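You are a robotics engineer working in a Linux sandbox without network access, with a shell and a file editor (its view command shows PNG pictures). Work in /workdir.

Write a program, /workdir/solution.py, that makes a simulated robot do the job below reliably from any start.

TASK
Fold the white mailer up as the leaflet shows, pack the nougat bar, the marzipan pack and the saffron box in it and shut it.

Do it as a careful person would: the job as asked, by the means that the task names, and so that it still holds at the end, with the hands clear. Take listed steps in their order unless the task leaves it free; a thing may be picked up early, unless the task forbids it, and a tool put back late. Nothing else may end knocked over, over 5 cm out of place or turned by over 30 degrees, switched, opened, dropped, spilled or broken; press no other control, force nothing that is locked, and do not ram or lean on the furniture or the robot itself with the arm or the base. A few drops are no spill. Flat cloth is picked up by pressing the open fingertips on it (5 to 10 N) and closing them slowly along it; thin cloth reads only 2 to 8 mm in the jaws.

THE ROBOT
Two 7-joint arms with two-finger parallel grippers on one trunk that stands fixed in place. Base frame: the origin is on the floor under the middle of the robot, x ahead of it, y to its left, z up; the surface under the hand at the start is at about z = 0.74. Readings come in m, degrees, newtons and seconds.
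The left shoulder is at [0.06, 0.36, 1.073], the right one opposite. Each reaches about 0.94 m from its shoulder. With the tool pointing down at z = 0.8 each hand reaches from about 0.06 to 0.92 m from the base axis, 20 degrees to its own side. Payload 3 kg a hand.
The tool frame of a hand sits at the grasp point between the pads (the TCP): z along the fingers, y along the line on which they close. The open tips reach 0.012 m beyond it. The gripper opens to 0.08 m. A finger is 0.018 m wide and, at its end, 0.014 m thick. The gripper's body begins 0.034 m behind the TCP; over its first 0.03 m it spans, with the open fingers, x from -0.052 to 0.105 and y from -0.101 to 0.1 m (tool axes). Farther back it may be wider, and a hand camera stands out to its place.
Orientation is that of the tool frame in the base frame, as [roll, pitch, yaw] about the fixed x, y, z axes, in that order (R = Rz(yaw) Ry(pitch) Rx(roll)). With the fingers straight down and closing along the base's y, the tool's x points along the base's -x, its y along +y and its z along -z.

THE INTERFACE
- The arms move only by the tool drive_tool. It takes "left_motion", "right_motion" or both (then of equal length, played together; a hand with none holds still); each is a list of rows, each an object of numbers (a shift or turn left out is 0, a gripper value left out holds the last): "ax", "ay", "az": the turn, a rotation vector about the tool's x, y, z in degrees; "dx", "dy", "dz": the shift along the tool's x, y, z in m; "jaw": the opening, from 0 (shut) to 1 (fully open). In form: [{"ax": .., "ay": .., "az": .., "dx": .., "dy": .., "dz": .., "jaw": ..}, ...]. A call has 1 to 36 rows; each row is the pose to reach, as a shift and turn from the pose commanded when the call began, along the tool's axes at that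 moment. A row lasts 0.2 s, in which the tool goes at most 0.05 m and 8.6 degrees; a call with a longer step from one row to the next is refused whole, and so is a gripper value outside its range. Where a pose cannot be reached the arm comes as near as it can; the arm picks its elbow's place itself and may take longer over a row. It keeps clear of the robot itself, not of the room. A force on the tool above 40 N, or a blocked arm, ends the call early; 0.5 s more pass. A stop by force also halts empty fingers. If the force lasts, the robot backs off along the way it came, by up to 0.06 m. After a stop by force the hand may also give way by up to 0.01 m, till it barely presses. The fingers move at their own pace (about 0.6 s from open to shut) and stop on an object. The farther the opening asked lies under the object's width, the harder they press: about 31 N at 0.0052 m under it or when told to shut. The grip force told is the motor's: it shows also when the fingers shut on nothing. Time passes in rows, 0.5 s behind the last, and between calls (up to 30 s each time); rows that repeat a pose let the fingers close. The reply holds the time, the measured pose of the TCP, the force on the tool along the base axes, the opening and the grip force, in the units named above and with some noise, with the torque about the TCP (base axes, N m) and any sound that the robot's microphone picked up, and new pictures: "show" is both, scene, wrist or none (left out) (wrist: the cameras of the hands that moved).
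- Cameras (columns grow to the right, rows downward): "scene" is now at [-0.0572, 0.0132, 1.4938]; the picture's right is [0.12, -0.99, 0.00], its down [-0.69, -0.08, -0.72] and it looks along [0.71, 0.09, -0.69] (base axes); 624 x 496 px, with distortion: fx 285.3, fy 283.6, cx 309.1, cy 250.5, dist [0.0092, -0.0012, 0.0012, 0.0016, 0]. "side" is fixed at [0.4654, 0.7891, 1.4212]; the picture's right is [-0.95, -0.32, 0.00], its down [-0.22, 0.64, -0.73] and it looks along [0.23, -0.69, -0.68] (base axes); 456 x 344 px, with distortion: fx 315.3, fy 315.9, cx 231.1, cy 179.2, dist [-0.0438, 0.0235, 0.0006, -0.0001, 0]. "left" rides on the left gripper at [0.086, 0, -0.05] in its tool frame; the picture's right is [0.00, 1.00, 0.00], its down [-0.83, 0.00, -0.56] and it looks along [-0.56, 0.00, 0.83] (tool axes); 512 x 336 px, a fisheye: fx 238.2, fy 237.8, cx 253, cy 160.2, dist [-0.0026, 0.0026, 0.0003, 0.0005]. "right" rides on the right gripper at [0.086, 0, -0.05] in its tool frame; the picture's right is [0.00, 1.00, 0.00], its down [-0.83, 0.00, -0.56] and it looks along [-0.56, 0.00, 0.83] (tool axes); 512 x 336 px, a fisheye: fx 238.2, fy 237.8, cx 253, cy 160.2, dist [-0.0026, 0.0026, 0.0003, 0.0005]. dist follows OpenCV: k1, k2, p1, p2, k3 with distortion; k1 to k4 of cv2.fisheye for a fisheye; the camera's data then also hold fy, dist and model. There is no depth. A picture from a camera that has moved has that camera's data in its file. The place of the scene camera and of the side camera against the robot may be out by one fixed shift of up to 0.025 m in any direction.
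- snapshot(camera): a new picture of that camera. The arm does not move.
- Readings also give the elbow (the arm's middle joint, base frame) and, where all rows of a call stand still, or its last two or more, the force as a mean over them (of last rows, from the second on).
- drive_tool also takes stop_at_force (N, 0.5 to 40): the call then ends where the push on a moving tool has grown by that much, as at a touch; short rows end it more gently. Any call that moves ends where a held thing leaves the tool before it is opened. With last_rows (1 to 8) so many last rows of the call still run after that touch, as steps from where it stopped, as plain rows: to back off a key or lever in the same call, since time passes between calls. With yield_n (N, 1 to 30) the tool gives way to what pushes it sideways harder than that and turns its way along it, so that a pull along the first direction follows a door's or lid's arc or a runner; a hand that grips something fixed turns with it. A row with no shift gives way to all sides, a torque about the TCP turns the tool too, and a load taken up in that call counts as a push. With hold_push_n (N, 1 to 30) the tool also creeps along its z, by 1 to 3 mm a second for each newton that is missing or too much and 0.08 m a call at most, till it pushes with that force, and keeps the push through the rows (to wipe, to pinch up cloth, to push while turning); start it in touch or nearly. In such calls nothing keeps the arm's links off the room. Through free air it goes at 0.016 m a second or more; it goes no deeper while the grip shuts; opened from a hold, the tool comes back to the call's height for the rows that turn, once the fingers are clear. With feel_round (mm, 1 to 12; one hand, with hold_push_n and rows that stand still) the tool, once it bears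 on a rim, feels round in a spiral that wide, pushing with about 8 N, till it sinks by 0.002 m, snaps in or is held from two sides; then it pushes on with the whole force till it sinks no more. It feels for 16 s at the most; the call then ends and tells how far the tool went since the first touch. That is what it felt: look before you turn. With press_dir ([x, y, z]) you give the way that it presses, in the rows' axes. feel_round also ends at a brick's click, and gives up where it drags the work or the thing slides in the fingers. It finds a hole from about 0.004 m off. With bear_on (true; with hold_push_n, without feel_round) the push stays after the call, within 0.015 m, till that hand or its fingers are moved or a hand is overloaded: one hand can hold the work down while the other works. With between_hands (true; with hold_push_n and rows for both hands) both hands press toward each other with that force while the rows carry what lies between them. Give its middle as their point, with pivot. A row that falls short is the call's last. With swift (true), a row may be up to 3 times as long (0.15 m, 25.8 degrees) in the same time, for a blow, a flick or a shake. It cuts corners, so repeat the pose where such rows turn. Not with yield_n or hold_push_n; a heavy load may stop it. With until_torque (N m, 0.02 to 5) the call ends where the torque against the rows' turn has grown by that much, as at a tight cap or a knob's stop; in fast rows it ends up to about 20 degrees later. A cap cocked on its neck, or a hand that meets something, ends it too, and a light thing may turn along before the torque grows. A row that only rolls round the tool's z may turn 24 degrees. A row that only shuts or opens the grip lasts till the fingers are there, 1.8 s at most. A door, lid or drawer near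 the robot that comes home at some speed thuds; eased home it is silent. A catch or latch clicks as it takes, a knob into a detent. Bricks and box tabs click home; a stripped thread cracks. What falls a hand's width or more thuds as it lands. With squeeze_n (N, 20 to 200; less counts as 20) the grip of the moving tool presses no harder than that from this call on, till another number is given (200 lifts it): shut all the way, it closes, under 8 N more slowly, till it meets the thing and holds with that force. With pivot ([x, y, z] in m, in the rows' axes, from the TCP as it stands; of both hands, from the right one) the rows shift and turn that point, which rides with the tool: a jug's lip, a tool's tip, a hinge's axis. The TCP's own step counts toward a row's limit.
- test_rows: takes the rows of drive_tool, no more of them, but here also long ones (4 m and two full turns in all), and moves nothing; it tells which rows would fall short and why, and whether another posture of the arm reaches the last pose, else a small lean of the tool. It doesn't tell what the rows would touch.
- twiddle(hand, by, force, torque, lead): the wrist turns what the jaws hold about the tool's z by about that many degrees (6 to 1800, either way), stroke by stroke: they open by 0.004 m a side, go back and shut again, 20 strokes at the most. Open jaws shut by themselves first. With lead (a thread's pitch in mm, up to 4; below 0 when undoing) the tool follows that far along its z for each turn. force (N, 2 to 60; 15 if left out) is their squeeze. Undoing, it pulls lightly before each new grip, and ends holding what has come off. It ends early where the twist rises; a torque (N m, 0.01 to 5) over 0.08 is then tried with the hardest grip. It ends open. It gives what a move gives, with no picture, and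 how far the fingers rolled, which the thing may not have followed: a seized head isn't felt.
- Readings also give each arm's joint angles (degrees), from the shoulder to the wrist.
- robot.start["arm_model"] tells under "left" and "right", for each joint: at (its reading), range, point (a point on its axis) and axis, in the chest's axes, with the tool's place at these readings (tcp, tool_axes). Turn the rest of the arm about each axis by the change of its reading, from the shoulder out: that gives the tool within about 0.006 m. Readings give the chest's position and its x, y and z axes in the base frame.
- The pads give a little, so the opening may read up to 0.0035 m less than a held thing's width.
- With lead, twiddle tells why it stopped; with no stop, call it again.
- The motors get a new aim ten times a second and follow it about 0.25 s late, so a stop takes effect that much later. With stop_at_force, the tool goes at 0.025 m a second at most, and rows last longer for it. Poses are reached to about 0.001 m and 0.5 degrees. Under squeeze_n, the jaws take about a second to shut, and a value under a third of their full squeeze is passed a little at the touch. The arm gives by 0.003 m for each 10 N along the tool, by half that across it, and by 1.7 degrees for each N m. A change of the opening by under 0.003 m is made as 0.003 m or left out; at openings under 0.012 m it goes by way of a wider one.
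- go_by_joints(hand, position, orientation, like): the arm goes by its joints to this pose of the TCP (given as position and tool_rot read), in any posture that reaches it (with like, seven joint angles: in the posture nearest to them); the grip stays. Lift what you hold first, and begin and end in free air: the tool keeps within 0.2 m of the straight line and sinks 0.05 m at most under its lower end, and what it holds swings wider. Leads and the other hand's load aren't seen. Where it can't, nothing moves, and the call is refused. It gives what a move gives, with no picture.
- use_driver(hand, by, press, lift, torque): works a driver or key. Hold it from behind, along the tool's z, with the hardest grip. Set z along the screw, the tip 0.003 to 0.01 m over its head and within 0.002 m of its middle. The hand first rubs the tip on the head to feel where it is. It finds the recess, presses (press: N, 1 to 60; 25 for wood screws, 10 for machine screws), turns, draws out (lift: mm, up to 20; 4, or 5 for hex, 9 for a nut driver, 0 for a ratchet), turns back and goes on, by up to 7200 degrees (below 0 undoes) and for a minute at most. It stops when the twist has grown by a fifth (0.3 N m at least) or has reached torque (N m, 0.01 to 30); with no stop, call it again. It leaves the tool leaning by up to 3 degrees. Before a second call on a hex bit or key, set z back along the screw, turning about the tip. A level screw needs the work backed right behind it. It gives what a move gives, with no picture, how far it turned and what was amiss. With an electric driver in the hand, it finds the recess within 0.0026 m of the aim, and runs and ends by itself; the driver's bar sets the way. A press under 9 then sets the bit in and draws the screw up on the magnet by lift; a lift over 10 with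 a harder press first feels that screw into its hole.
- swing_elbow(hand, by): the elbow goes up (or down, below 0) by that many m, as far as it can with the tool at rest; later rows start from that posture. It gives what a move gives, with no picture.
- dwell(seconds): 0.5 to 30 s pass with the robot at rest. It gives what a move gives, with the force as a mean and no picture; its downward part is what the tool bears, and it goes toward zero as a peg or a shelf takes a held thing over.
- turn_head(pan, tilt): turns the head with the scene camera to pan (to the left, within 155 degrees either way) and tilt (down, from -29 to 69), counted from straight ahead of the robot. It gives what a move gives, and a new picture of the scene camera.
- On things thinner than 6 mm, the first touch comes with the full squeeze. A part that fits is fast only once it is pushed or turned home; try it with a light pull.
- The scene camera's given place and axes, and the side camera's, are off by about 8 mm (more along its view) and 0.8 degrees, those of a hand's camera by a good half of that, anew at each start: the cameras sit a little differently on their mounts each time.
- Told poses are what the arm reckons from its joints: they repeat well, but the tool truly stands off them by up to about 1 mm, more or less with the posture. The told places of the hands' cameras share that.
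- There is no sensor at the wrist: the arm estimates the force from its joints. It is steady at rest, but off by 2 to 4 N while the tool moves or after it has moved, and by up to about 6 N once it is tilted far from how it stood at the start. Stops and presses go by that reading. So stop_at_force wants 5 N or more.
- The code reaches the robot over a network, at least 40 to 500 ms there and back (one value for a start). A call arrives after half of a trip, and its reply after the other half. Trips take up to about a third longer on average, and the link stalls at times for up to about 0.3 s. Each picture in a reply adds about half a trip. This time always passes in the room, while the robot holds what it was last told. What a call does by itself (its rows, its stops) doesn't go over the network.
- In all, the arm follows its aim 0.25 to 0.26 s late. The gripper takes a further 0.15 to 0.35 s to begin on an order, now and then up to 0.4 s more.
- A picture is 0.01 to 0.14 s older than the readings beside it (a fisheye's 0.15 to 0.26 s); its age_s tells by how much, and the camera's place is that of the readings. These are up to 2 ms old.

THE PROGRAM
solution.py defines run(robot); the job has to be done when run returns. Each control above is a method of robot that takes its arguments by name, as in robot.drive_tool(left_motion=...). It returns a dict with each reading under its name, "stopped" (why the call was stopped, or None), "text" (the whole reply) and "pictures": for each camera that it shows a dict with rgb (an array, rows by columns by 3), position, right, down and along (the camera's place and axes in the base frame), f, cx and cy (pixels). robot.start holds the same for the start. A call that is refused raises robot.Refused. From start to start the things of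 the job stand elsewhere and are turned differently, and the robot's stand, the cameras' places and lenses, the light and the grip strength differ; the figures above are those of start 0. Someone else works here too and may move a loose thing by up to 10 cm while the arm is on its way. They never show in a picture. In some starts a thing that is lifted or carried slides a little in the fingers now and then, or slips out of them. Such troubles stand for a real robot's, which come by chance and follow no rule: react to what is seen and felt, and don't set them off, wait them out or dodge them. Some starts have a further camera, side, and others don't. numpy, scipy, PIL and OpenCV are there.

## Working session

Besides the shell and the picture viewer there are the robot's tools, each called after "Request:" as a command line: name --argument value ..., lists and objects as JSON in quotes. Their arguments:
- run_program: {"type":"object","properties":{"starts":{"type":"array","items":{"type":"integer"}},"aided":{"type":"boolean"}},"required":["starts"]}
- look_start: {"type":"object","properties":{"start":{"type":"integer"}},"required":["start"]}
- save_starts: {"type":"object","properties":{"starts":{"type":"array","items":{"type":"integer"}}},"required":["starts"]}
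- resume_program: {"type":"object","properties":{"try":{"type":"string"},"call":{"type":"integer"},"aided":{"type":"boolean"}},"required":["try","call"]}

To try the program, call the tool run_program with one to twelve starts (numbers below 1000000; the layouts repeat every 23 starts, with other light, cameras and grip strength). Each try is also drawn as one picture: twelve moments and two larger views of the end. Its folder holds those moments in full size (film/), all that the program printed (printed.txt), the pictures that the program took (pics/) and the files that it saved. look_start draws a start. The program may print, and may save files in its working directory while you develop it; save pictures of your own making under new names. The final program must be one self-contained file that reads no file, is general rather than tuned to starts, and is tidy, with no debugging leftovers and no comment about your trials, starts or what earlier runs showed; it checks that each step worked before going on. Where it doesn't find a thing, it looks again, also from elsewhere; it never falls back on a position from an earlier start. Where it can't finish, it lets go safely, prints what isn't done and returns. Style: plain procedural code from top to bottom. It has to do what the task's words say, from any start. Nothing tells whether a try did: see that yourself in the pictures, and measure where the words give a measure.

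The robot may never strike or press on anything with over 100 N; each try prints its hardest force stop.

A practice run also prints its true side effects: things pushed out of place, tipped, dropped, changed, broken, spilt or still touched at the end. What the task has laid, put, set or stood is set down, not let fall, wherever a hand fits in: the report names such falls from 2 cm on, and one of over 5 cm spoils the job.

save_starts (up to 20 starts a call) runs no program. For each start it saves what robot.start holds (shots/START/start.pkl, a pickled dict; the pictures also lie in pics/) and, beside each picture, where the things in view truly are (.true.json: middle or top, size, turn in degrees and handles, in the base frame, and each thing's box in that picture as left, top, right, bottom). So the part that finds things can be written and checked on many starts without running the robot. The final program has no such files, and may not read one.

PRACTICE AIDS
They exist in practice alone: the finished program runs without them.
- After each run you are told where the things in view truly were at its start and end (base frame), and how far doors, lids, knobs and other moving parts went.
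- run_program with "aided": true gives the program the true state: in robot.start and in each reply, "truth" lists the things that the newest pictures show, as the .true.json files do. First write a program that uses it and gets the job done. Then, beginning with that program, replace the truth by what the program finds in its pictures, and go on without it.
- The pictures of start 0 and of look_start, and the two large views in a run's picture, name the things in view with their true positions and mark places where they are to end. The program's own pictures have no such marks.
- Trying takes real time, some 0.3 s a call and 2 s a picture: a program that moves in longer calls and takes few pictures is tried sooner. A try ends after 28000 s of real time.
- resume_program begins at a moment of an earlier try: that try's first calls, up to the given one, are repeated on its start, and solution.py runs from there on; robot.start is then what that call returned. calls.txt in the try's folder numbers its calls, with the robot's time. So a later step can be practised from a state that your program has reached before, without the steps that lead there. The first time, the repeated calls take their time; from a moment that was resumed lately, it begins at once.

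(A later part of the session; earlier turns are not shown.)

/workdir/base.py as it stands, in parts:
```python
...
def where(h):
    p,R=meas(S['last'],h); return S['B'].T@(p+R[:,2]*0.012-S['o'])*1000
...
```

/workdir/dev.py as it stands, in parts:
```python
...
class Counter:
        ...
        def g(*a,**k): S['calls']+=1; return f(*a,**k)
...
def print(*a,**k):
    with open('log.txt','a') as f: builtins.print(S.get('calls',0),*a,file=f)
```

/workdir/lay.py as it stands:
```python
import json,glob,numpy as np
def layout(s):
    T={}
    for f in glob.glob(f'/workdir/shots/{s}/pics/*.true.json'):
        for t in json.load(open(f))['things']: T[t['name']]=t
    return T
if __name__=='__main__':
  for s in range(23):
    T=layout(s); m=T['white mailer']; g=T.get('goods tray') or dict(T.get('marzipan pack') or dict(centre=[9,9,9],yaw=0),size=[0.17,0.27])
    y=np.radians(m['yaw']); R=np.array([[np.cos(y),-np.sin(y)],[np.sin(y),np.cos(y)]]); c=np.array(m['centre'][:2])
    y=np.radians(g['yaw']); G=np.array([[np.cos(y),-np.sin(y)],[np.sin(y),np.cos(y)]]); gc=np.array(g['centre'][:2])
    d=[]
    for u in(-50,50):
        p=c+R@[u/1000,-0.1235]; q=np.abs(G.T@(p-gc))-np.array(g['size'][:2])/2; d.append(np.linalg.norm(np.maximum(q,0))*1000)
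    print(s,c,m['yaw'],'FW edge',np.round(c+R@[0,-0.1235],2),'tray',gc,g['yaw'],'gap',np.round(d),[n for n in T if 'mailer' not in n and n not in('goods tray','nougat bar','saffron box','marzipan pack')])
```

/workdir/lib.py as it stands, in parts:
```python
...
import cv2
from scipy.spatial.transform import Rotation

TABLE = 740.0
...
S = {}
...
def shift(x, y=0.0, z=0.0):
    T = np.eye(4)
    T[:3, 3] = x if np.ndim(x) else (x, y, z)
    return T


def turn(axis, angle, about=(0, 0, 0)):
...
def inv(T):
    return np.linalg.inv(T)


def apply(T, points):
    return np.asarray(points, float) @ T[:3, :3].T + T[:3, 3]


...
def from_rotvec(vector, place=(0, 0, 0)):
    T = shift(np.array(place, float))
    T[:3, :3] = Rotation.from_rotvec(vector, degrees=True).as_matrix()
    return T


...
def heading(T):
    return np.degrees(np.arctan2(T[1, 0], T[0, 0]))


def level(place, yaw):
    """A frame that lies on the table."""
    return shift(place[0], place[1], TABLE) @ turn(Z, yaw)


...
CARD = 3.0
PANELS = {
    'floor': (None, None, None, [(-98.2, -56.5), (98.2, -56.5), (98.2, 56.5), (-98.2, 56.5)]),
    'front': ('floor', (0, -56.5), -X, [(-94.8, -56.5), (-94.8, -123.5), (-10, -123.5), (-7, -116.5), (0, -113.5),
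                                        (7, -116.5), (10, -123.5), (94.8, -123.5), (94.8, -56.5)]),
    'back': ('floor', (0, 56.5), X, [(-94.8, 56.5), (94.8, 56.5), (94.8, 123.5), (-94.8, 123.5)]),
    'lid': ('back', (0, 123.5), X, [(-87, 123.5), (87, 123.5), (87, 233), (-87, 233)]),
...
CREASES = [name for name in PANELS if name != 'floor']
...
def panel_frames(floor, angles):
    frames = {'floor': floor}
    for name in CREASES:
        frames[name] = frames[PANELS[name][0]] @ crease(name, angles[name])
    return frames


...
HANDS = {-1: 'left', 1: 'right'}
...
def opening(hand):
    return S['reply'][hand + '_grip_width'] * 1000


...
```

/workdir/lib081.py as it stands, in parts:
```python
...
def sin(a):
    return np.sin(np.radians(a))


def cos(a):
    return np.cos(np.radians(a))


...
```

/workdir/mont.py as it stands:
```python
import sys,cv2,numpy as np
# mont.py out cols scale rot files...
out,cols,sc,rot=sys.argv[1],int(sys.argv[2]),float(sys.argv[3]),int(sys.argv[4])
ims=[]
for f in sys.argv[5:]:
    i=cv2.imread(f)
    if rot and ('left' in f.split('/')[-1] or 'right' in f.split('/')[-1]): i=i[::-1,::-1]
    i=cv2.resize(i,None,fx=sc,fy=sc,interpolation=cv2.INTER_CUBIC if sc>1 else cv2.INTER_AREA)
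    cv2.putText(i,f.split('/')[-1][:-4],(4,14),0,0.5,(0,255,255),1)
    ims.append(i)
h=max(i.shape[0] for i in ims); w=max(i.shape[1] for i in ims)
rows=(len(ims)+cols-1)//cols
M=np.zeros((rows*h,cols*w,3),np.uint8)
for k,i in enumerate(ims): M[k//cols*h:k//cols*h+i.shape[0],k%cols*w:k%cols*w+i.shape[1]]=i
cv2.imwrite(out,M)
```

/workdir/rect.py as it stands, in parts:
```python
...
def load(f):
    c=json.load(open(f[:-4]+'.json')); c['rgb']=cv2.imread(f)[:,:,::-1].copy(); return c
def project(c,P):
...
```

View /workdir/m.png

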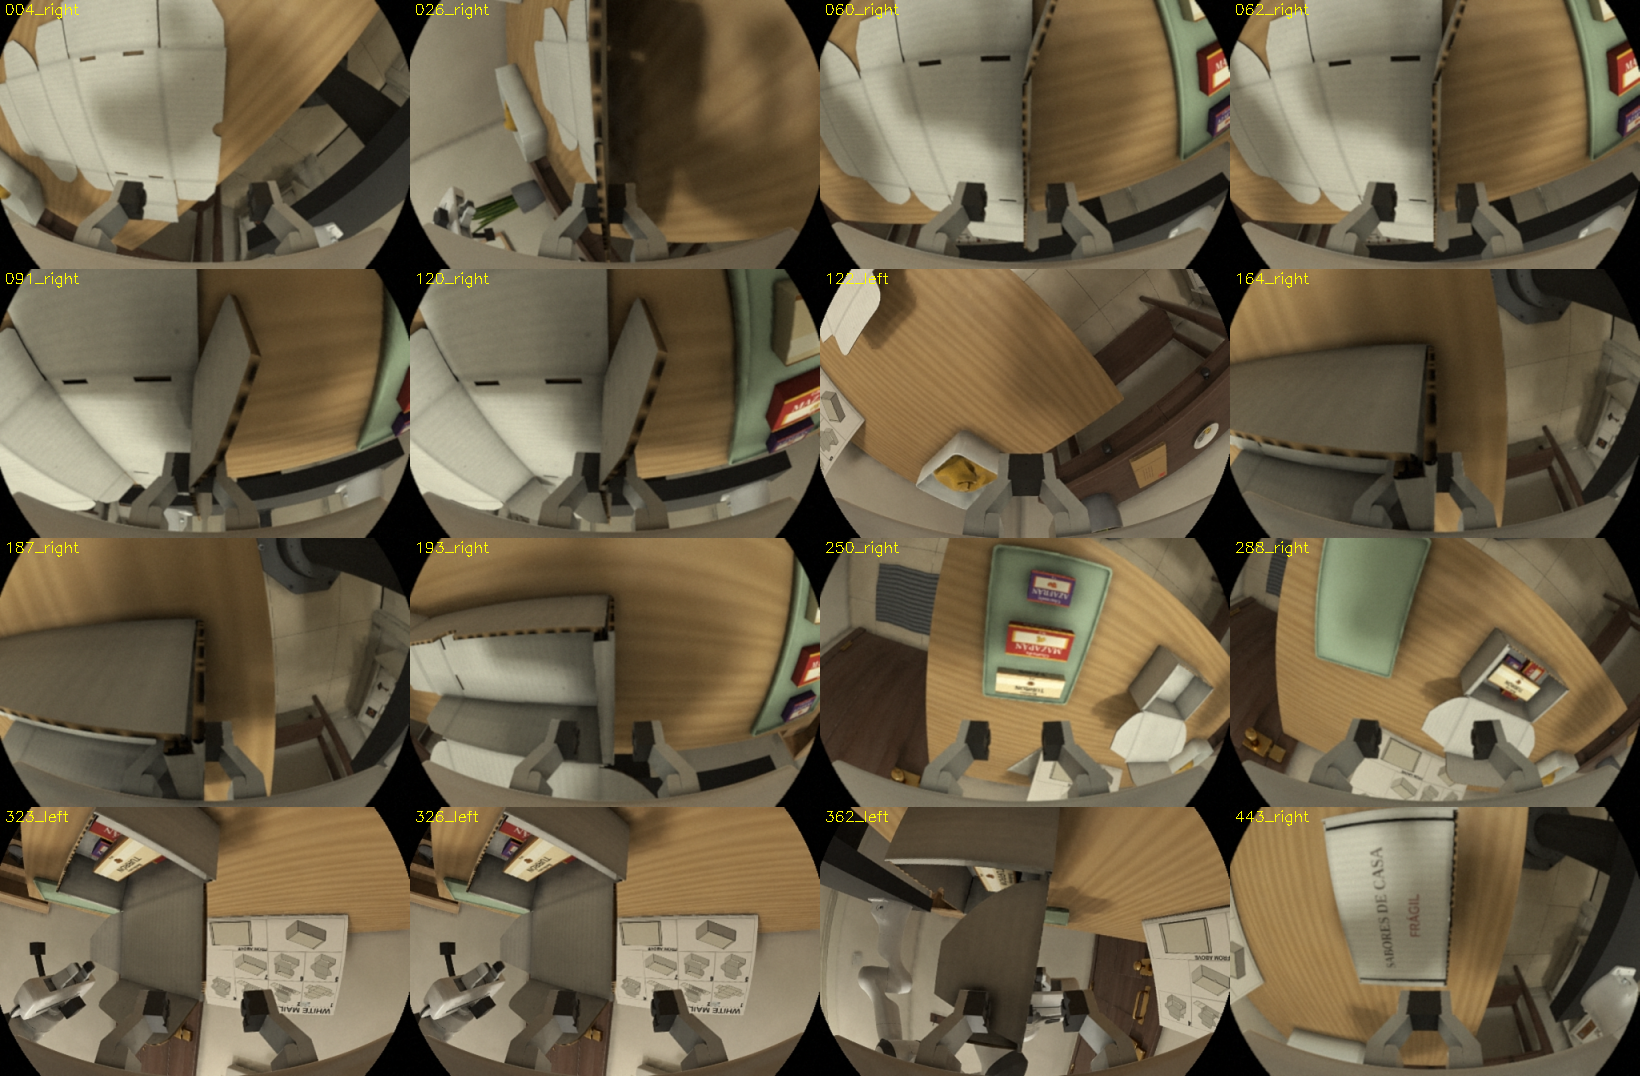

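View /workdir/m2.png

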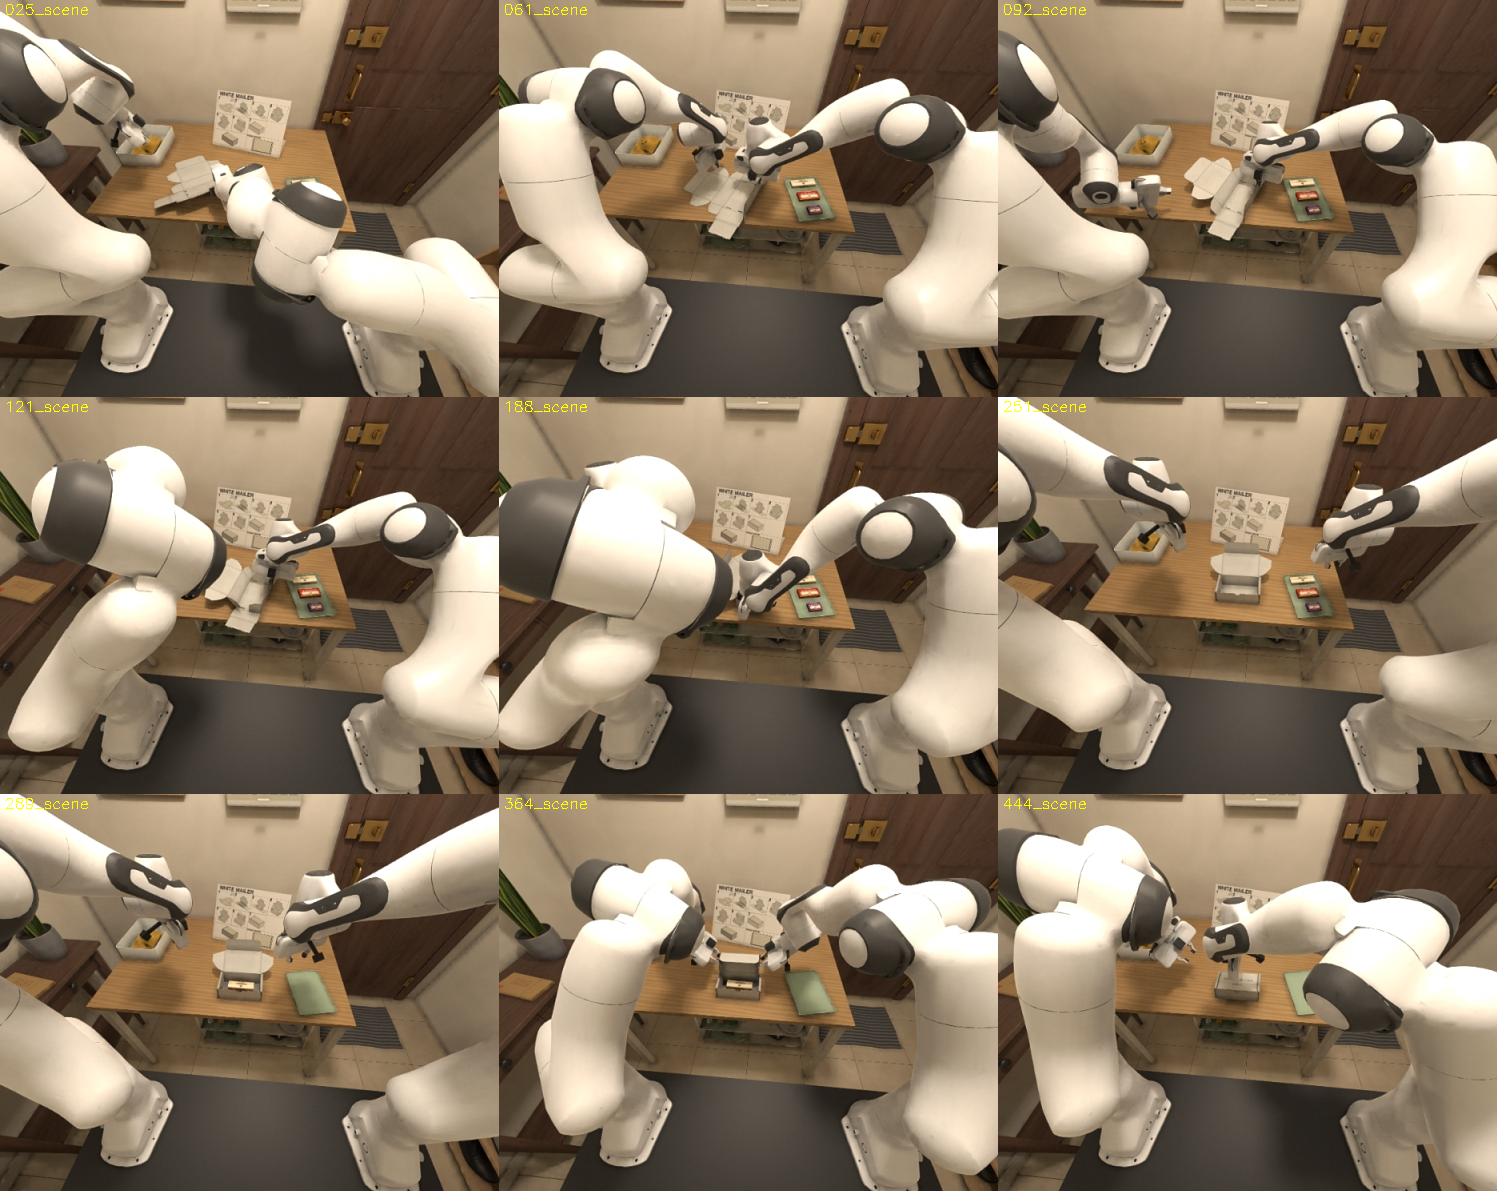

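```bash
cd /workdir && df -h . | tail -1 && python3 -c "
import pickle,numpy as np
for s in range(23):
    st=pickle.load(open(f'shots/{s}/start.pkl','rb'))
    if s==0:
        print([k for k in st]); print({k:(v if k!='rgb' else v.shape) for k,v in st['pictures']['left'].items()}); print(st['arm_model']['left']['range'])
    print(s,list(st['pictures'])[3:],np.round(st['left_position'],2),np.round(st['right_position'],2),st['left_tool_rot'],st['head pan, tilt'])
" | cut -c1-700; python3 -c "
from lay import *
T=layout(3)
for n in ('white mailer','goods tray','nougat bar'): print(T[n])
print(list(T))"
```

```text
/dev/vda        252G  2.4G   79G   3% /
['stopped', 'text', 'clock', 'left_position', 'left_tool_rot', 'left_ft_force', 'left_ft_torque', 'left_grip_width', 'left_finger_force', 'left_joint angles', 'left_elbow', 'right_position', 'right_tool_rot', 'right_ft_force', 'right_ft_torque', 'right_grip_width', 'right_finger_force', 'right_joint angles', 'right_elbow', 'chest position', 'chest axes', 'head pan, tilt', 'pictures', 'arm_model']
{'position': array([0.3718, 0.2468, 1.0328]), 'right': array([-0.e+00,  1.e+00,  5.e-04]), 'down': array([ 8.277e-01, -2.000e-04,  5.612e-01]), 'along': array([ 5.612e-01,  4.000e-04, -8.277e-01]), 'f': 238.2, 'cx': 253.0, 'cy': 160.2, 'fy': 237.8, 'dist': array([-0.0026,  0.0026,  0.0003,  0.0005]), 'model': 'fisheye', 'age_s': 0.219, 'rgb': (336, 512, 3)}
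[[-164.0, 164.0], [-99.0, 99.0], [-164.0, 164.0], [6.0, 174.0], [-164.0, 164.0], [-33.0, 179.0], [-209.0, 119.0]]
0 ['side'] [0.46 0.25 0.98] [ 0.62 -0.29  1.08] [-180.0, 0.0, -180.0] [7.0, 44.0]
1 ['side'] [0.5 0.2 1. ] [ 0.57 -0.36  1.05] [-180.0, 0.0, 179.9] [-14.3, 56.3]
2 ['side'] [0.57 0.16 1.05] [ 0.48 -0.28  1.04] [180.0, 0.0, -180.0] [-7.3, 49.7]
3 ['side'] [0.56 0.36 1.06] [ 0.55 -0.17  1.01] [180.0, 0.0, -180.0] [11.9, 49.3]
4 ['side'] [0.62 0.2  1.05] [ 0.52 -0.21  0.98] [180.0, 0.0, 180.0] [0.2, 48.0]
5 ['side'] [0.6  0.13 1.04] [ 0.49 -0.36  1.05] [-180.0, 0.0, -180.0] [-7.7, 48.4]
6 ['side'] [0.51 0.29 1.03] [ 0.61 -0.28  0.98] [180.0, 0.0, -180.0] [5.5, 47.6]
7 ['side'] [0.49 0.21 1.01] [ 0.61 -0.2   1.03] [180.0, -0.1, 179.9] [-3.1, 45.9]
8 ['side'] [0.46 0.28 0.99] [ 0.48 -0.22  1.  ] [180.0, -0.1, 179.9] [4.0, 49.8]
9 ['side'] [0.57 0.19 1.07] [ 0.61 -0.3   1.07] [-180.0, 0.0, 179.9] [-4.2, 48.9]
10 ['side'] [0.58 0.34 1.04] [ 0.59 -0.23  1.07] [-180.0, 0.0, 180.0] [1.3, 44.6]
11 ['side'] [0.58 0.11 1.07] [ 0.4  -0.35  1.04] [180.0, 0.0, -180.0] [-10.9, 48.9]
12 ['side'] [0.56 0.32 1.  ] [ 0.51 -0.23  1.07] [-180.0, 0.0, 180.0] [-3.3, 48.9]
13 ['side'] [0.64 0.24 1.08] [ 0.45 -0.73  0.98] [180.0, 0.1, -179.9] [-9.3, 43.0]
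14 ['side'] [0.61 0.33 1.02] [ 0.56 -0.12  1.08] [-180.0, 0.0, 179.9] [-0.1, 51.0]
15 ['side'] [0.47 0.24 1.01] [ 0.67 -0.2   1.06] [180.0, 0.0, -180.0] [7.5, 49.3]
16 ['side'] [0.48 0.06 1.03] [ 0.46 -0.35  1.03] [180.0, 0.0, 180.0] [-3.8, 53.9]
17 ['side'] [0.54 0.29 0.97] [ 0.57 -0.19  0.98] [180.0, 0.1, -180.0] [9.7, 48.6]
18 ['side'] [0.58 0.25 1.05] [ 0.63 -0.25  1.08] [179.9, 0.0, -179.9] [5.2, 49.9]
19 ['side'] [0.59 0.12 0.99] [ 0.43 -0.36  1.03] [179.9, 0.0, 179.8] [-12.2, 47.2]
20 ['side'] [0.6  0.19 0.99] [ 0.43 -0.32  1.  ] [-180.0, 0.0, -180.0] [-9.3, 49.7]
21 ['side'] [0.52 0.33 1.07] [ 0.62 -0.16  0.98] [180.0, 0.0, -180.0] [1.3, 48.9]
22 ['side'] [0.57 0.37 1.01] [ 0.54 -0.16  0.98] [180.0, 0.0, -180.0] [-3.0, 42.1]
{'name': 'white mailer', 'centre': [0.572, 0.283, 0.741], 'size': [0.196, 0.113, 0.003], 'yaw': -124.0, 'tilt': 0, 'foot_top_z': [0.74, 0.743], 'box': [139, 17, 279, 137]}
{'name': 'goods tray', 'centre': [0.577, -0.092, 0.746], 'size': [0.17, 0.27, 0.012], 'yaw': 44.0, 'tilt': 0, 'foot_top_z': [0.74, 0.752], 'box': [13, 9, 107, 163]}
{'name': 'nougat bar', 'centre': [0.518, -0.031, 0.754], 'size': [0.12, 0.045, 0.017], 'yaw': 44.0, 'tilt': 0, 'foot_top_z': [0.746, 0.763], 'box': [24, 33, 87, 110]}
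['white mailer', 'nougat bar', 'white mailer inside', 'marzipan pack', 'saffron box', 'goods tray', 'white mailer front wall', 'white mailer left front ear', 'white mailer left outer wall', 'white mailer left wall top', 'white mailer back wall', 'white mailer left back ear', 'white mailer left inner wall', 'white mailer right front ear', 'white mailer right outer wall', 'white mailer right lid wing']
```

```bash
cd /workdir && python3 mont.py m.png 4 0.75 0 shots/{3,8,11,14,15,10}/pics/000_{left,right}.png
```

```text
(no output)
```

View /workdir/m.png

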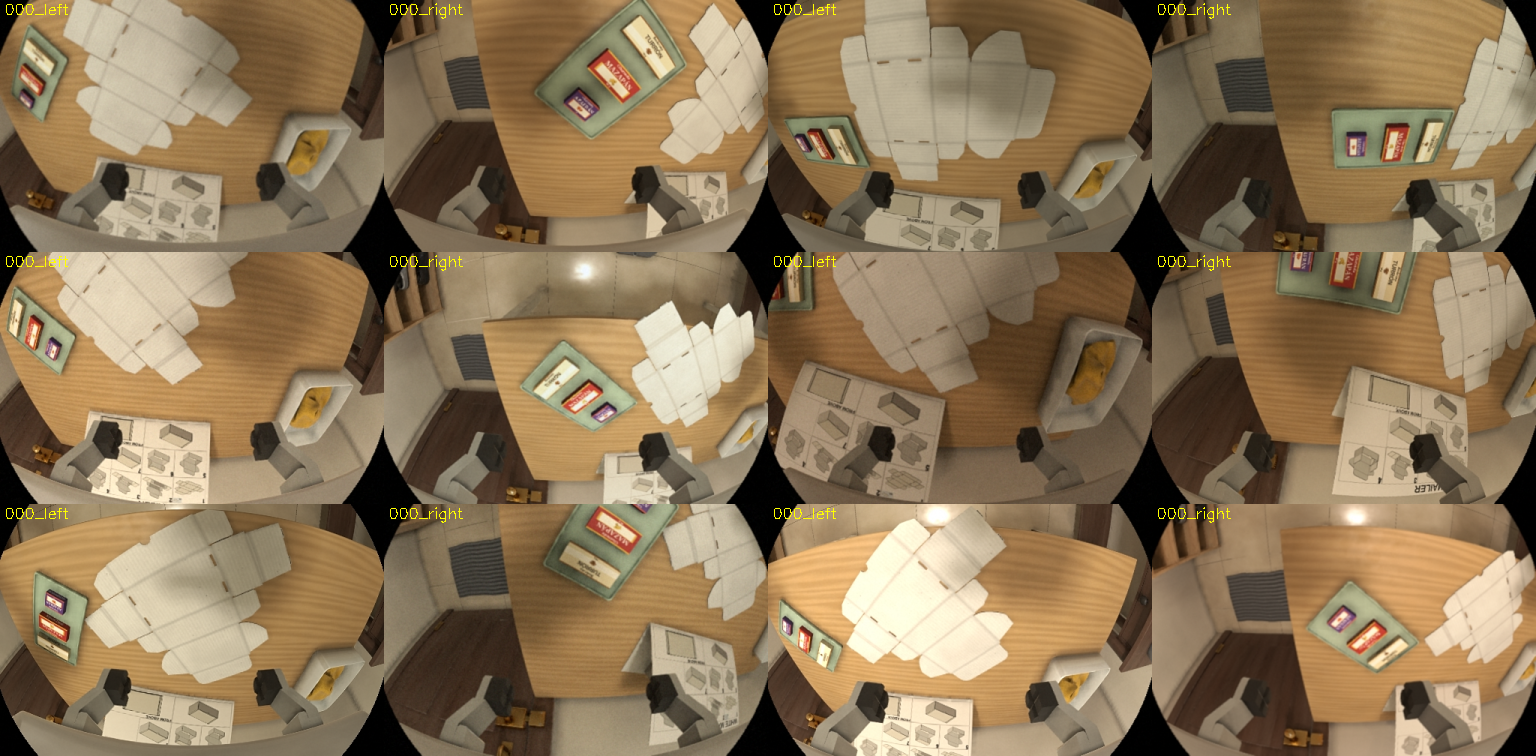

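```bash
cd /workdir && cat > cs.py <<'E'
from rect import *
from lay import layout
np.set_printoptions(precision=2,suppress=True,linewidth=200)
def samp(c,o,yaw,pts,z):
    y=np.radians(yaw);P=np.array([(o[0]+u*np.cos(y)-v*np.sin(y),o[1]+u*np.sin(y)+v*np.cos(y),z) for u,v in pts]); q=project(c,P)
    ok=(q[:,0]>30)&(q[:,0]<480)&(q[:,1]>2)&(q[:,1]<215); q=q[ok].astype(int)
    if len(q)<5: return None
    p=cv2.GaussianBlur(c['rgb'],(0,0),1)[q[:,1],q[:,0]].astype(float)+6; l=np.log(p)
    return np.c_[l[:,0]-l[:,1],l[:,1]-l[:,2],p[:,1]]
rng=np.random.default_rng(0)
for s in range(0,23):
    T=layout(s); m=T['white mailer']; g=T.get('goods tray')
    for cam in('left','right'):
        c=load(f'shots/{s}/pics/000_{cam}.png')
        card=samp(c,m['centre'],m['yaw'],rng.uniform((-.08,-.11),(.08,.28),(300,2)),.743)
        wood=samp(c,m['centre'],m['yaw'],np.r_[rng.uniform((.16,.07),(.22,.25),(200,2)),rng.uniform((-.22,.07),(-.16,.25),(200,2))],.74)
        tray=samp(c,g['centre'],g['yaw'],np.r_[rng.uniform((.065,-.12),(.075,.12),(100,2)),rng.uniform((-.075,-.12),(-.065,.12),(100,2))],.746) if g else None
        f=lambda x:'-' if x is None else '%.2f %.2f (%.2f..%.2f) %3.0f'%(*np.median(x,0)[:2],*np.percentile(x[:,0]+x[:,1],(10,90)),np.median(x[:,2]))
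        if (s+(cam=='left'))%2: print(s,cam[0],'card',f(card),'| wood',f(wood),'| tray',f(tray))
E
python3 cs.py
```

```text
0 l card 0.06 0.15 (0.20..0.23) 216 | wood 0.29 0.50 (0.76..0.81) 111 | tray -0.03 0.25 (0.20..0.65) 179
1 r card 0.04 0.13 (0.16..0.17) 207 | wood 0.22 0.45 (0.64..0.69) 149 | tray -0.07 0.24 (0.13..0.19) 152
2 l card 0.06 0.12 (0.17..0.25) 147 | wood 0.26 0.44 (0.66..0.74) 112 | tray -0.05 0.22 (0.16..0.37) 134
3 r card 0.08 0.16 (0.23..0.25) 202 | wood 0.27 0.48 (0.71..0.78) 138 | tray -0.02 0.26 (0.21..0.29) 142
4 l card 0.10 0.23 (0.27..0.36) 142 | wood 0.29 0.51 (0.36..0.83) 115 | tray -0.02 0.31 (0.27..0.32) 119
5 r card -0.01 0.08 (0.06..0.13) 210 | wood 0.17 0.40 (0.55..0.59) 155 | tray -
6 l card 0.07 0.16 (0.23..0.26) 208 | wood 0.26 0.49 (0.71..0.78) 148 | tray -0.04 0.26 (0.21..0.24) 179
7 r card 0.10 0.17 (0.27..0.28) 193 | wood 0.30 0.50 (0.78..0.83) 127 | tray 0.00 0.29 (0.26..0.34) 122
8 l card 0.06 0.16 (0.21..0.30) 172 | wood 0.27 0.49 (0.73..0.79)  84 | tray -
9 r card 0.07 0.09 (0.15..0.18) 198 | wood 0.22 0.34 (-0.02..0.65)  85 | tray -0.04 0.21 (0.12..0.23) 123
10 l card 0.03 0.13 (0.11..0.20) 253 | wood 0.27 0.45 (0.68..0.76) 147 | tray 0.01 0.25 (0.17..0.47) 164
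11 r card 0.02 0.10 (0.10..0.15) 233 | wood 0.20 0.36 (0.41..0.71) 117 | tray -0.06 0.21 (0.15..0.52) 185
12 l card 0.11 0.16 (0.26..0.37) 160 | wood 0.32 0.49 (0.77..0.85) 102 | tray -
13 r card - | wood - | tray -
14 l card 0.13 0.19 (0.30..0.38) 147 | wood 0.35 0.56 (0.87..0.95)  65 | tray 0.04 0.32 (0.31..0.45)  94
15 r card 0.06 0.14 (0.19..0.21) 188 | wood 0.24 0.46 (0.68..0.74) 137 | tray -0.05 0.23 (0.16..0.25) 155
16 l card 0.04 0.11 (0.14..0.19) 204 | wood 0.22 0.33 (0.14..0.69) 141 | tray -0.06 0.22 (0.12..0.26) 146
17 r card 0.11 0.15 (0.26..0.27) 182 | wood 0.30 0.48 (0.75..0.80) 136 | tray 0.01 0.27 (0.23..0.32) 131
18 l card 0.05 0.14 (0.17..0.24) 163 | wood 0.25 0.46 (0.67..0.73) 120 | tray -0.06 0.24 (0.15..0.40) 146
19 r card 0.00 0.12 (0.10..0.21) 246 | wood 0.20 0.46 (0.55..0.69) 150 | tray -
20 l card 0.11 0.17 (0.27..0.29) 177 | wood 0.33 0.51 (0.78..0.87)  87 | tray -
21 r card 0.10 0.17 (0.26..0.27) 197 | wood 0.28 0.49 (0.76..0.81) 145 | tray -0.01 0.29 (0.26..0.33) 118
22 l card 0.07 0.16 (0.23..0.24) 173 | wood 0.28 0.50 (0.74..0.83) 119 | tray -0.03 0.27 (0.22..0.87) 136
```

```bash
cd /workdir
cat > see.py <<'E'

# ---------------------------------------------------------------- pictures

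def picture(camera, data=None):
    """A camera's pose, lens and colours. tint holds log(R/G) and log(G/B), counted from the table's wood."""
    data = data or S['robot'].snapshot(camera=camera)['pictures'][camera]
    pose = shift(np.array(data['position']) * 1000)
    pose[:3, :3] = np.array([data['right'], data['down'], data['along']]).T
    logs = np.log(cv2.GaussianBlur(data['rgb'].astype(np.float32), (0, 0), 0.8) + 6)
    if camera in HANDS.values():
        rows, columns = np.indices(logs.shape[:2])
        across, down = np.abs(columns - data['cx']), rows - data['cy']
        logs[(down > 125 - across ** 2 / 1100) | (down > 52) & (across < 60 + opening(camera) * 1.2 + (down - 52) * 0.6)
             | (np.hypot(across, down) > 245)] = np.nan
    view = dict(data, camera=camera, pose=pose, light=logs[..., 1], tint=logs[..., :2] - logs[..., 1:])
    if camera not in S['wood']:
        tints = sample(view, 'tint', GRID[50:140, 70:270]).reshape(-1, 2)
        S['wood'][camera] = np.median(tints[np.abs(tints.sum(1) - 0.75) < 0.25], axis=0)
    view['tint'] -= S['wood'][camera]
    view['card'] = np.clip(-view['tint'].sum(2) / 0.5, -0.1, 1)
    return view


def lens_pose(view, mounts=None):
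    return view['pose'] @ (mounts or S['mounts']).get(view['camera'], np.eye(4))


def project(view, points, mounts=None):
    x, y, z = np.moveaxis(apply(inv(lens_pose(view, mounts)), points), -1, 0)
    k, off = view['dist'], np.hypot(x, y) + 1e-9
    if view.get('model') == 'fisheye':
        r = np.arctan2(off, z)
        r = r * (1 + k[0] * r ** 2 + k[1] * r ** 4 + k[2] * r ** 6 + k[3] * r ** 8)
    else:
        r = np.minimum(off / np.maximum(z, 1), 2)
        r = r * (1 + k[0] * r ** 2 + k[1] * r ** 4)
    return np.stack([view['cx'] + view['f'] * r * x / off, view['cy'] + view['fy'] * r * y / off], -1)


def lookup(image, pixels):
    if image.ndim == 3:
        return np.stack([lookup(image[..., k], pixels) for k in range(image.shape[2])], -1)
    return ndimage.map_coordinates(image, [pixels[..., 1], pixels[..., 0]], order=1, cval=np.nan)


def sample(view, layer, points):
    return lookup(view[layer], project(view, points))


def colour_seen(views, points, tint, within):
    """In how many of the views the points have that colour."""
    return sum(np.linalg.norm(sample(view, 'tint', points) - tint, axis=-1) < within for view in views)


def best_match(evidence, outlines, yaws, cell, rim):
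    """Score, cell and yaw at which the outlines best cover high evidence and are ringed by low."""
    half = int((np.linalg.norm(np.vstack(outlines), axis=1).max() + rim) / cell) + 2
    best = (-np.inf,)
    for yaw in yaws:
        inside = np.zeros((2 * half + 1,) * 2, np.uint8)
        for outline in outlines:
            corners = np.array(outline) @ turn(Z, yaw)[:2, :2].T / cell + half
            cv2.fillPoly(inside, [np.round(corners[:, ::-1] * 16).astype(np.int32)], 1, shift=4)
        ring = (cv2.distanceTransform(1 - inside, cv2.DIST_L2, 3) * cell <= rim) & (inside == 0)
        scores = cv2.filter2D(evidence.astype(np.float32), -1, inside / inside.sum() - ring / ring.sum(),
                              borderType=cv2.BORDER_CONSTANT)
        index = np.unravel_index(scores.argmax(), scores.shape)
        best = max(best, (scores[index], index, yaw))
    return best


# ---------------------------------------------------------------- finding the mailer

def panel_map():
    """The number of the panel at each mm of the flat blank, from (-300, -300) on."""
    labels = np.full((600, 600), -1, np.int16)
    for k, panel in enumerate(PANELS.values()):
        cv2.fillPoly(labels, [np.round((np.array(panel[3])[:, ::-1] + 300) * 16).astype(np.int32)], k, shift=4)
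    return labels


def edge_table():
    """Points along all outlines: panel number, place, outward direction, and whether the edge is a cut."""
    table = []
    for k, (name, (_, _, _, outline)) in enumerate(PANELS.items()):
        hinges = [PANELS[other] for other in CREASES if name in (other, PANELS[other][0])]
        corners = np.array(outline, float)
        for a, b in zip(corners, np.roll(corners, -1, 0)):
            length = np.linalg.norm(b - a)
            out = np.array([b[1] - a[1], a[0] - b[0]]) / length
            cut = not any(abs(out @ axis[:2]) < 1e-6 and abs(out @ (a - hinge)) < 0.1 for _, hinge, axis, _ in hinges)
            table += [(k, *(a + (b - a) * t / length), *out, cut) for t in np.arange(4, length - 3, 6)]
    table = np.array(table)
    return table[:, 0].astype(int), table[:, 1:3], table[:, 3:5], table[:, 5] > 0


PANEL_MAP = panel_map()
EDGE_PANEL, EDGE_PLACE, EDGE_OUT, EDGE_CUT = edge_table()


def stacked_frames(box, angles):
    return np.array(list(panel_frames(box, angles).values()))


def on_edges(frames, chosen, face, out=0.0):
    """Where the chosen edge points are, on the given faces and so far outside their outlines."""
    flat = np.c_[EDGE_PLACE[chosen] + out * EDGE_OUT[chosen], face, np.ones(len(chosen))]
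    return np.einsum('nij,nj->ni', frames[EDGE_PANEL[chosen], :3], flat)


def meets_card(frames, eye, points, reach):
    """Whether the rays from the eye through the points meet a panel, within reach times their length."""
    met = np.zeros(len(points), bool)
    for k, back in enumerate(inv(frames)):
        start = apply(back, eye)
        rays = apply(back, points) - start
        t = (CARD / 2 - start[2]) / (rays[:, 2] + 1e-9)
        i, j = np.clip(start[:2] + t[:, None] * rays[:, :2] + 300.5, 0, 599).astype(int).T
        met |= (PANEL_MAP[i, j] == k) & (t > 0) & (t < reach)
    return met


def visible_edges(view, frames):
    """The edge points at which this view should show card against wood or against a brown cut face."""
    eye = lens_pose(view)[:3, 3]
    chosen = np.arange(len(EDGE_PANEL))
    sight = (inv(frames) @ np.r_[eye, 1])[EDGE_PANEL, :3] - np.c_[EDGE_PLACE, np.full(len(chosen), CARD / 2)]
    face = CARD * (sight[:, 2] > 0)
    places = [on_edges(frames, chosen, face, out) for out in (-3, 0, 3)]
    pixels = [project(view, points) for points in places]
    cut_width = EDGE_CUT * (sight[:, :2] * EDGE_OUT).sum(1) / (sight ** 2).sum(1) * CARD * view['f']
    good = ((np.linalg.norm(pixels[1] - pixels[0], axis=1) > 0.6) & np.isfinite(lookup(view['card'], pixels[1]))
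            & (np.abs(sight[:, 2]) > 0.2 * np.linalg.norm(sight, axis=1))
            & ~meets_card(frames, eye, places[0], 1) & ~meets_card(frames, eye, places[2], 1)
            & ((cut_width > 2) | ~meets_card(frames, eye, places[2], np.inf)))
    return chosen[good], face[good]


def edge_steps(view, frames, span):
    """Near each visible edge point, where the card ends in the picture and how clearly."""
    chosen, face = visible_edges(view, frames)
    points = on_edges(frames, chosen, face)
    outward = on_edges(frames, chosen, face, 1) - points
    along = np.cross(outward, frames[EDGE_PANEL[chosen], :3, 2])
    pixels = project(view, points)
    normal = (project(view, points + along) - pixels)[:, ::-1] * (1, -1)
    normal *= (np.sign((normal * (project(view, points + outward) - pixels)).sum(1)) / np.linalg.norm(normal, axis=1))[:, None]
    offsets = np.arange(-span - 2, span + 2.1, 0.5)
    profile = lookup(view['card'], pixels[:, None] + offsets[:, None] * normal[:, None])
    drop = np.nan_to_num(sum(profile[:, k:k - 8] - profile[:, 8 - k:len(offsets) - k] for k in (0, 1, 2)) / 3)
    peak = (drop * (1 - 0.4 * (offsets[4:-4] / span) ** 2)).argmax(1)
    weights = np.maximum(drop - 0.6 * drop[np.arange(len(peak)), peak, None], 0)
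    weights *= np.abs(np.arange(drop.shape[1]) - peak[:, None]) <= 4
    found = (weights @ offsets[4:-4]) / (weights.sum(1) + 1e-9)
    return chosen, face, normal, pixels + found[:, None] * normal, drop[np.arange(len(peak)), peak] > 0.14


def fit_mailer(views, spans=(14, 10, 7, 5, 4, 3, 3), loose=0.3, calibrate=False):
    """Fit the box's pose and its creases (and the cameras' mounts) to the edges. Gives the share that fits."""
    box, angles = S['box'], dict(S['angles'])
    spread = [30, 30, loose, loose, loose, 15] + [6 if angles[name] else 1.5 * (not calibrate) + 0.01 for name in CREASES]
    spread = np.array(spread + [5, 5, 5, 0.6, 0.6, 0.6] * 2 * calibrate)

    def model(values):
        mounts = {hand: from_rotvec(v[3:], v[:3]) for hand, v in zip(HANDS.values(), values[22:].reshape(-1, 6))}
        return (box @ from_rotvec(values[3:6], values[:3]),
                {name: angles[name] + change for name, change in zip(CREASES, values[6:])}, mounts or S['mounts'])

    def misses(values):
        pose, folds, mounts = model(values)
        frames = stacked_frames(pose, folds)
        return np.concatenate([((project(view, on_edges(frames, chosen, face), mounts) - found) * normal).sum(1)
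                               for view, (chosen, face, normal, found, _) in zip(views, steps)])

    values = np.zeros(len(spread))
    for span in spans:
        frames = stacked_frames(S['box'], S['angles'])
        steps = [edge_steps(view, frames, span) for view in views]
        clear = np.concatenate([step[4] for step in steps])
        miss = misses(values)
        slopes = np.array([(misses(values + 0.01 * unit) - miss) / 0.01 for unit in np.eye(len(values))]).T
        change = np.zeros(len(values))
        for _ in range(6):
            weights = 0.2 * clear / (1 + ((miss + slopes @ change) / (span / 4)) ** 2) ** 2
            stiffness = slopes.T * weights @ slopes + np.diag(spread ** -2.0)
            change = -np.linalg.solve(stiffness, slopes.T @ (weights * miss) + values / spread ** 2)
        values += change
        S['box'], S['angles'], S['mounts'] = model(values)
    fits = clear & (np.abs(misses(values)) < 2)
    panels = EDGE_PANEL[np.concatenate([step[0] for step in steps])]
    S['shown'] = {name: (fits[panels == k].sum(), (panels == k).sum()) for k, name in enumerate(PANELS)}
    S['doubt'] = np.sqrt(np.diag(inv(stiffness)))
    return fits.sum() / max(len(fits), 60)


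def find_flat_blank(views):
    wood = colour_seen(views, GRID, (0, 0), 0.11) > 0
    evidence = np.where(wood, -1, colour_seen(views, GRID, (-0.2, -0.33), 0.13) > 0)
    score, index, yaw = best_match(evidence, [panel[3] for panel in PANELS.values()], range(-180, 180, 3), CELL, 25)
    S['box'] = level(GRID[index], yaw)
    return score
E
python3 - <<'E'
import re
s=open('/workdir/lib.py').read()
s=s.replace("from scipy.spatial","from scipy import ndimage\nfrom scipy.spatial")
s=s.replace("S = {}\n","CELL = 5.0\nGRID = np.stack(np.broadcast_arrays(*np.mgrid[150:1150:CELL, -750:900:CELL], TABLE), -1)\nS = {}\n",1)
open('/workdir/lib.py','w').write(s)
E
cat > v1.py <<'E'
import pickle,time,sys
from lay import layout
exec(open('lib.py').read()); exec(open('see.py').read())
np.set_printoptions(precision=1,suppress=True,linewidth=200)
def start(s):
    st=pickle.load(open(f'shots/{s}/start.pkl','rb')); S.update(reply=st,wood={},mounts={},angles={n:0. for n in CREASES})
    return {c:picture(c,d) for c,d in st['pictures'].items()}
def draw(v,sc=1.5,B=None,A=None):
    im=cv2.resize(v['rgb'][:,:,::-1],None,fx=sc,fy=sc,interpolation=cv2.INTER_CUBIC); im[cv2.resize(np.isnan(v['card']).astype(np.uint8),im.shape[1::-1])>0]//=2
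    F=stacked_frames(S['box'] if B is None else B,A or S['angles']); ch,face,n,found,clear=edge_steps(v,F,3); p=project(v,on_edges(F,ch,face))
    for a,b,c in zip(p,found,clear): cv2.circle(im,tuple(((a+.5)*sc-.5).round().astype(int).tolist()),1,(0,255,0) if c and np.linalg.norm(a-b)<2 else (0,0,255),-1)
    return im
if __name__=='__main__':
  ims=[]
  for s in range(23):
    t=time.time(); V=start(s); m=layout(s)['white mailer']; T=level(np.array(m['centre'])*1000,m['yaw'])
    sc=find_flat_blank([V[c] for c in('scene','left','right')]); D=inv(T)@S['box']; t1=time.time()-t
    q=fit_mailer([V['left'],V['right']],calibrate=True); E=inv(T)@S['box']
    print(s,'%.2f'%sc,D[:2,3],'%.0f'%heading(D),'| %.2f'%q,E[:3,3],'%.1f'%heading(E),'t %.1f %.1f'%(t1,time.time()-t-t1))
    if s in(3,10,14): ims.append(np.hstack([draw(V['left']),draw(V['right'])]))
  cv2.imwrite('m.png',np.vstack(ims))
E
python3 v1.py
```

```text
0 1.77 [ 3.3 -1.5] -0 | 0.97 [ 0.1 -5.9 -0. ] 0.2 t 0.5 0.1
1 1.90 [ 1.8 -2.2] 1 | 1.00 [ 1.8 -5.9  0. ] 0.0 t 0.5 0.2
2 1.68 [-1.  1.] -1 | 0.99 [ 4.5 -0.5 -0. ] 0.4 t 0.5 0.2
3 1.61 [-0.5 -2.8] 1 | 0.99 [ 6.1 -3.2 -0. ] 0.6 t 0.5 0.2
4 1.61 [-2.3 14.4] -5 | 0.92 [ 0.9 -1.1 -0. ] -0.0 t 0.5 0.2
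5 1.67 [-3.4 11.6] -2 | 0.99 [ 4.8 -8.1  0. ] 0.6 t 0.5 0.2
6 1.82 [-0.3 -5.1] -1 | 1.00 [-3.3 -5.   0. ] 0.3 t 0.5 0.2
7 1.71 [6.1 4.5] 1 | 0.96 [ 1.4 -3.2  0. ] 0.4 t 0.5 0.2
8 1.74 [-1.  4.] 0 | 0.96 [ 0.2 -3.4 -0. ] -0.6 t 0.5 0.1
9 1.65 [12.4  3.9] -1 | 0.99 [-9.3  4.6  0. ] -0.2 t 0.5 0.1
10 1.50 [12.8 19.5] -1 | 0.96 [ 1.2 -6.9  0. ] -0.3 t 0.5 0.1
11 1.60 [3.5 7.5] 0 | 0.98 [-6.3 -1.4  0. ] -0.3 t 0.5 0.1
12 1.60 [26.6 11.9] -1 | 0.98 [-2.1 -3.7  0. ] 0.1 t 0.5 0.1
13 1.86 [ 6.7 -2.3] 1 | 1.00 [-1.3  5.4  0. ] 0.1 t 0.5 0.1
14 1.84 [8.4 3.8] -1 | 1.00 [-1.3 -3.1  0. ] -0.6 t 0.5 0.1
15 1.83 [-4.   0.9] -0 | 0.99 [-1.5 -2.9 -0. ] -0.1 t 0.5 0.1
16 1.61 [-2.  11.9] 1 | 0.98 [ 1.9  3.2 -0. ] -0.1 t 0.5 0.2
17 1.83 [5.2 2.1] 1 | 0.99 [-0.2  2.3 -0. ] -0.3 t 0.5 0.1
18 1.82 [-1.2  5.5] 0 | 0.99 [ 1.4 -4.7  0. ] -0.3 t 0.5 0.1
19 1.76 [18.8 -3. ] 0 | 0.98 [-1.9 -4.4  0. ] -0.8 t 0.5 0.1
20 1.62 [ 4.9 11. ] -2 | 0.95 [-0.  -5.6  0. ] -0.2 t 0.5 0.1
21 1.65 [ 3.9 -1.3] -1 | 0.99 [ 4.3 -4.2  0. ] -0.5 t 0.5 0.1
22 1.63 [3.5 7.5] -2 | 0.99 [-0.6  5.1 -0. ] -0.5 t 0.5 0.1
```

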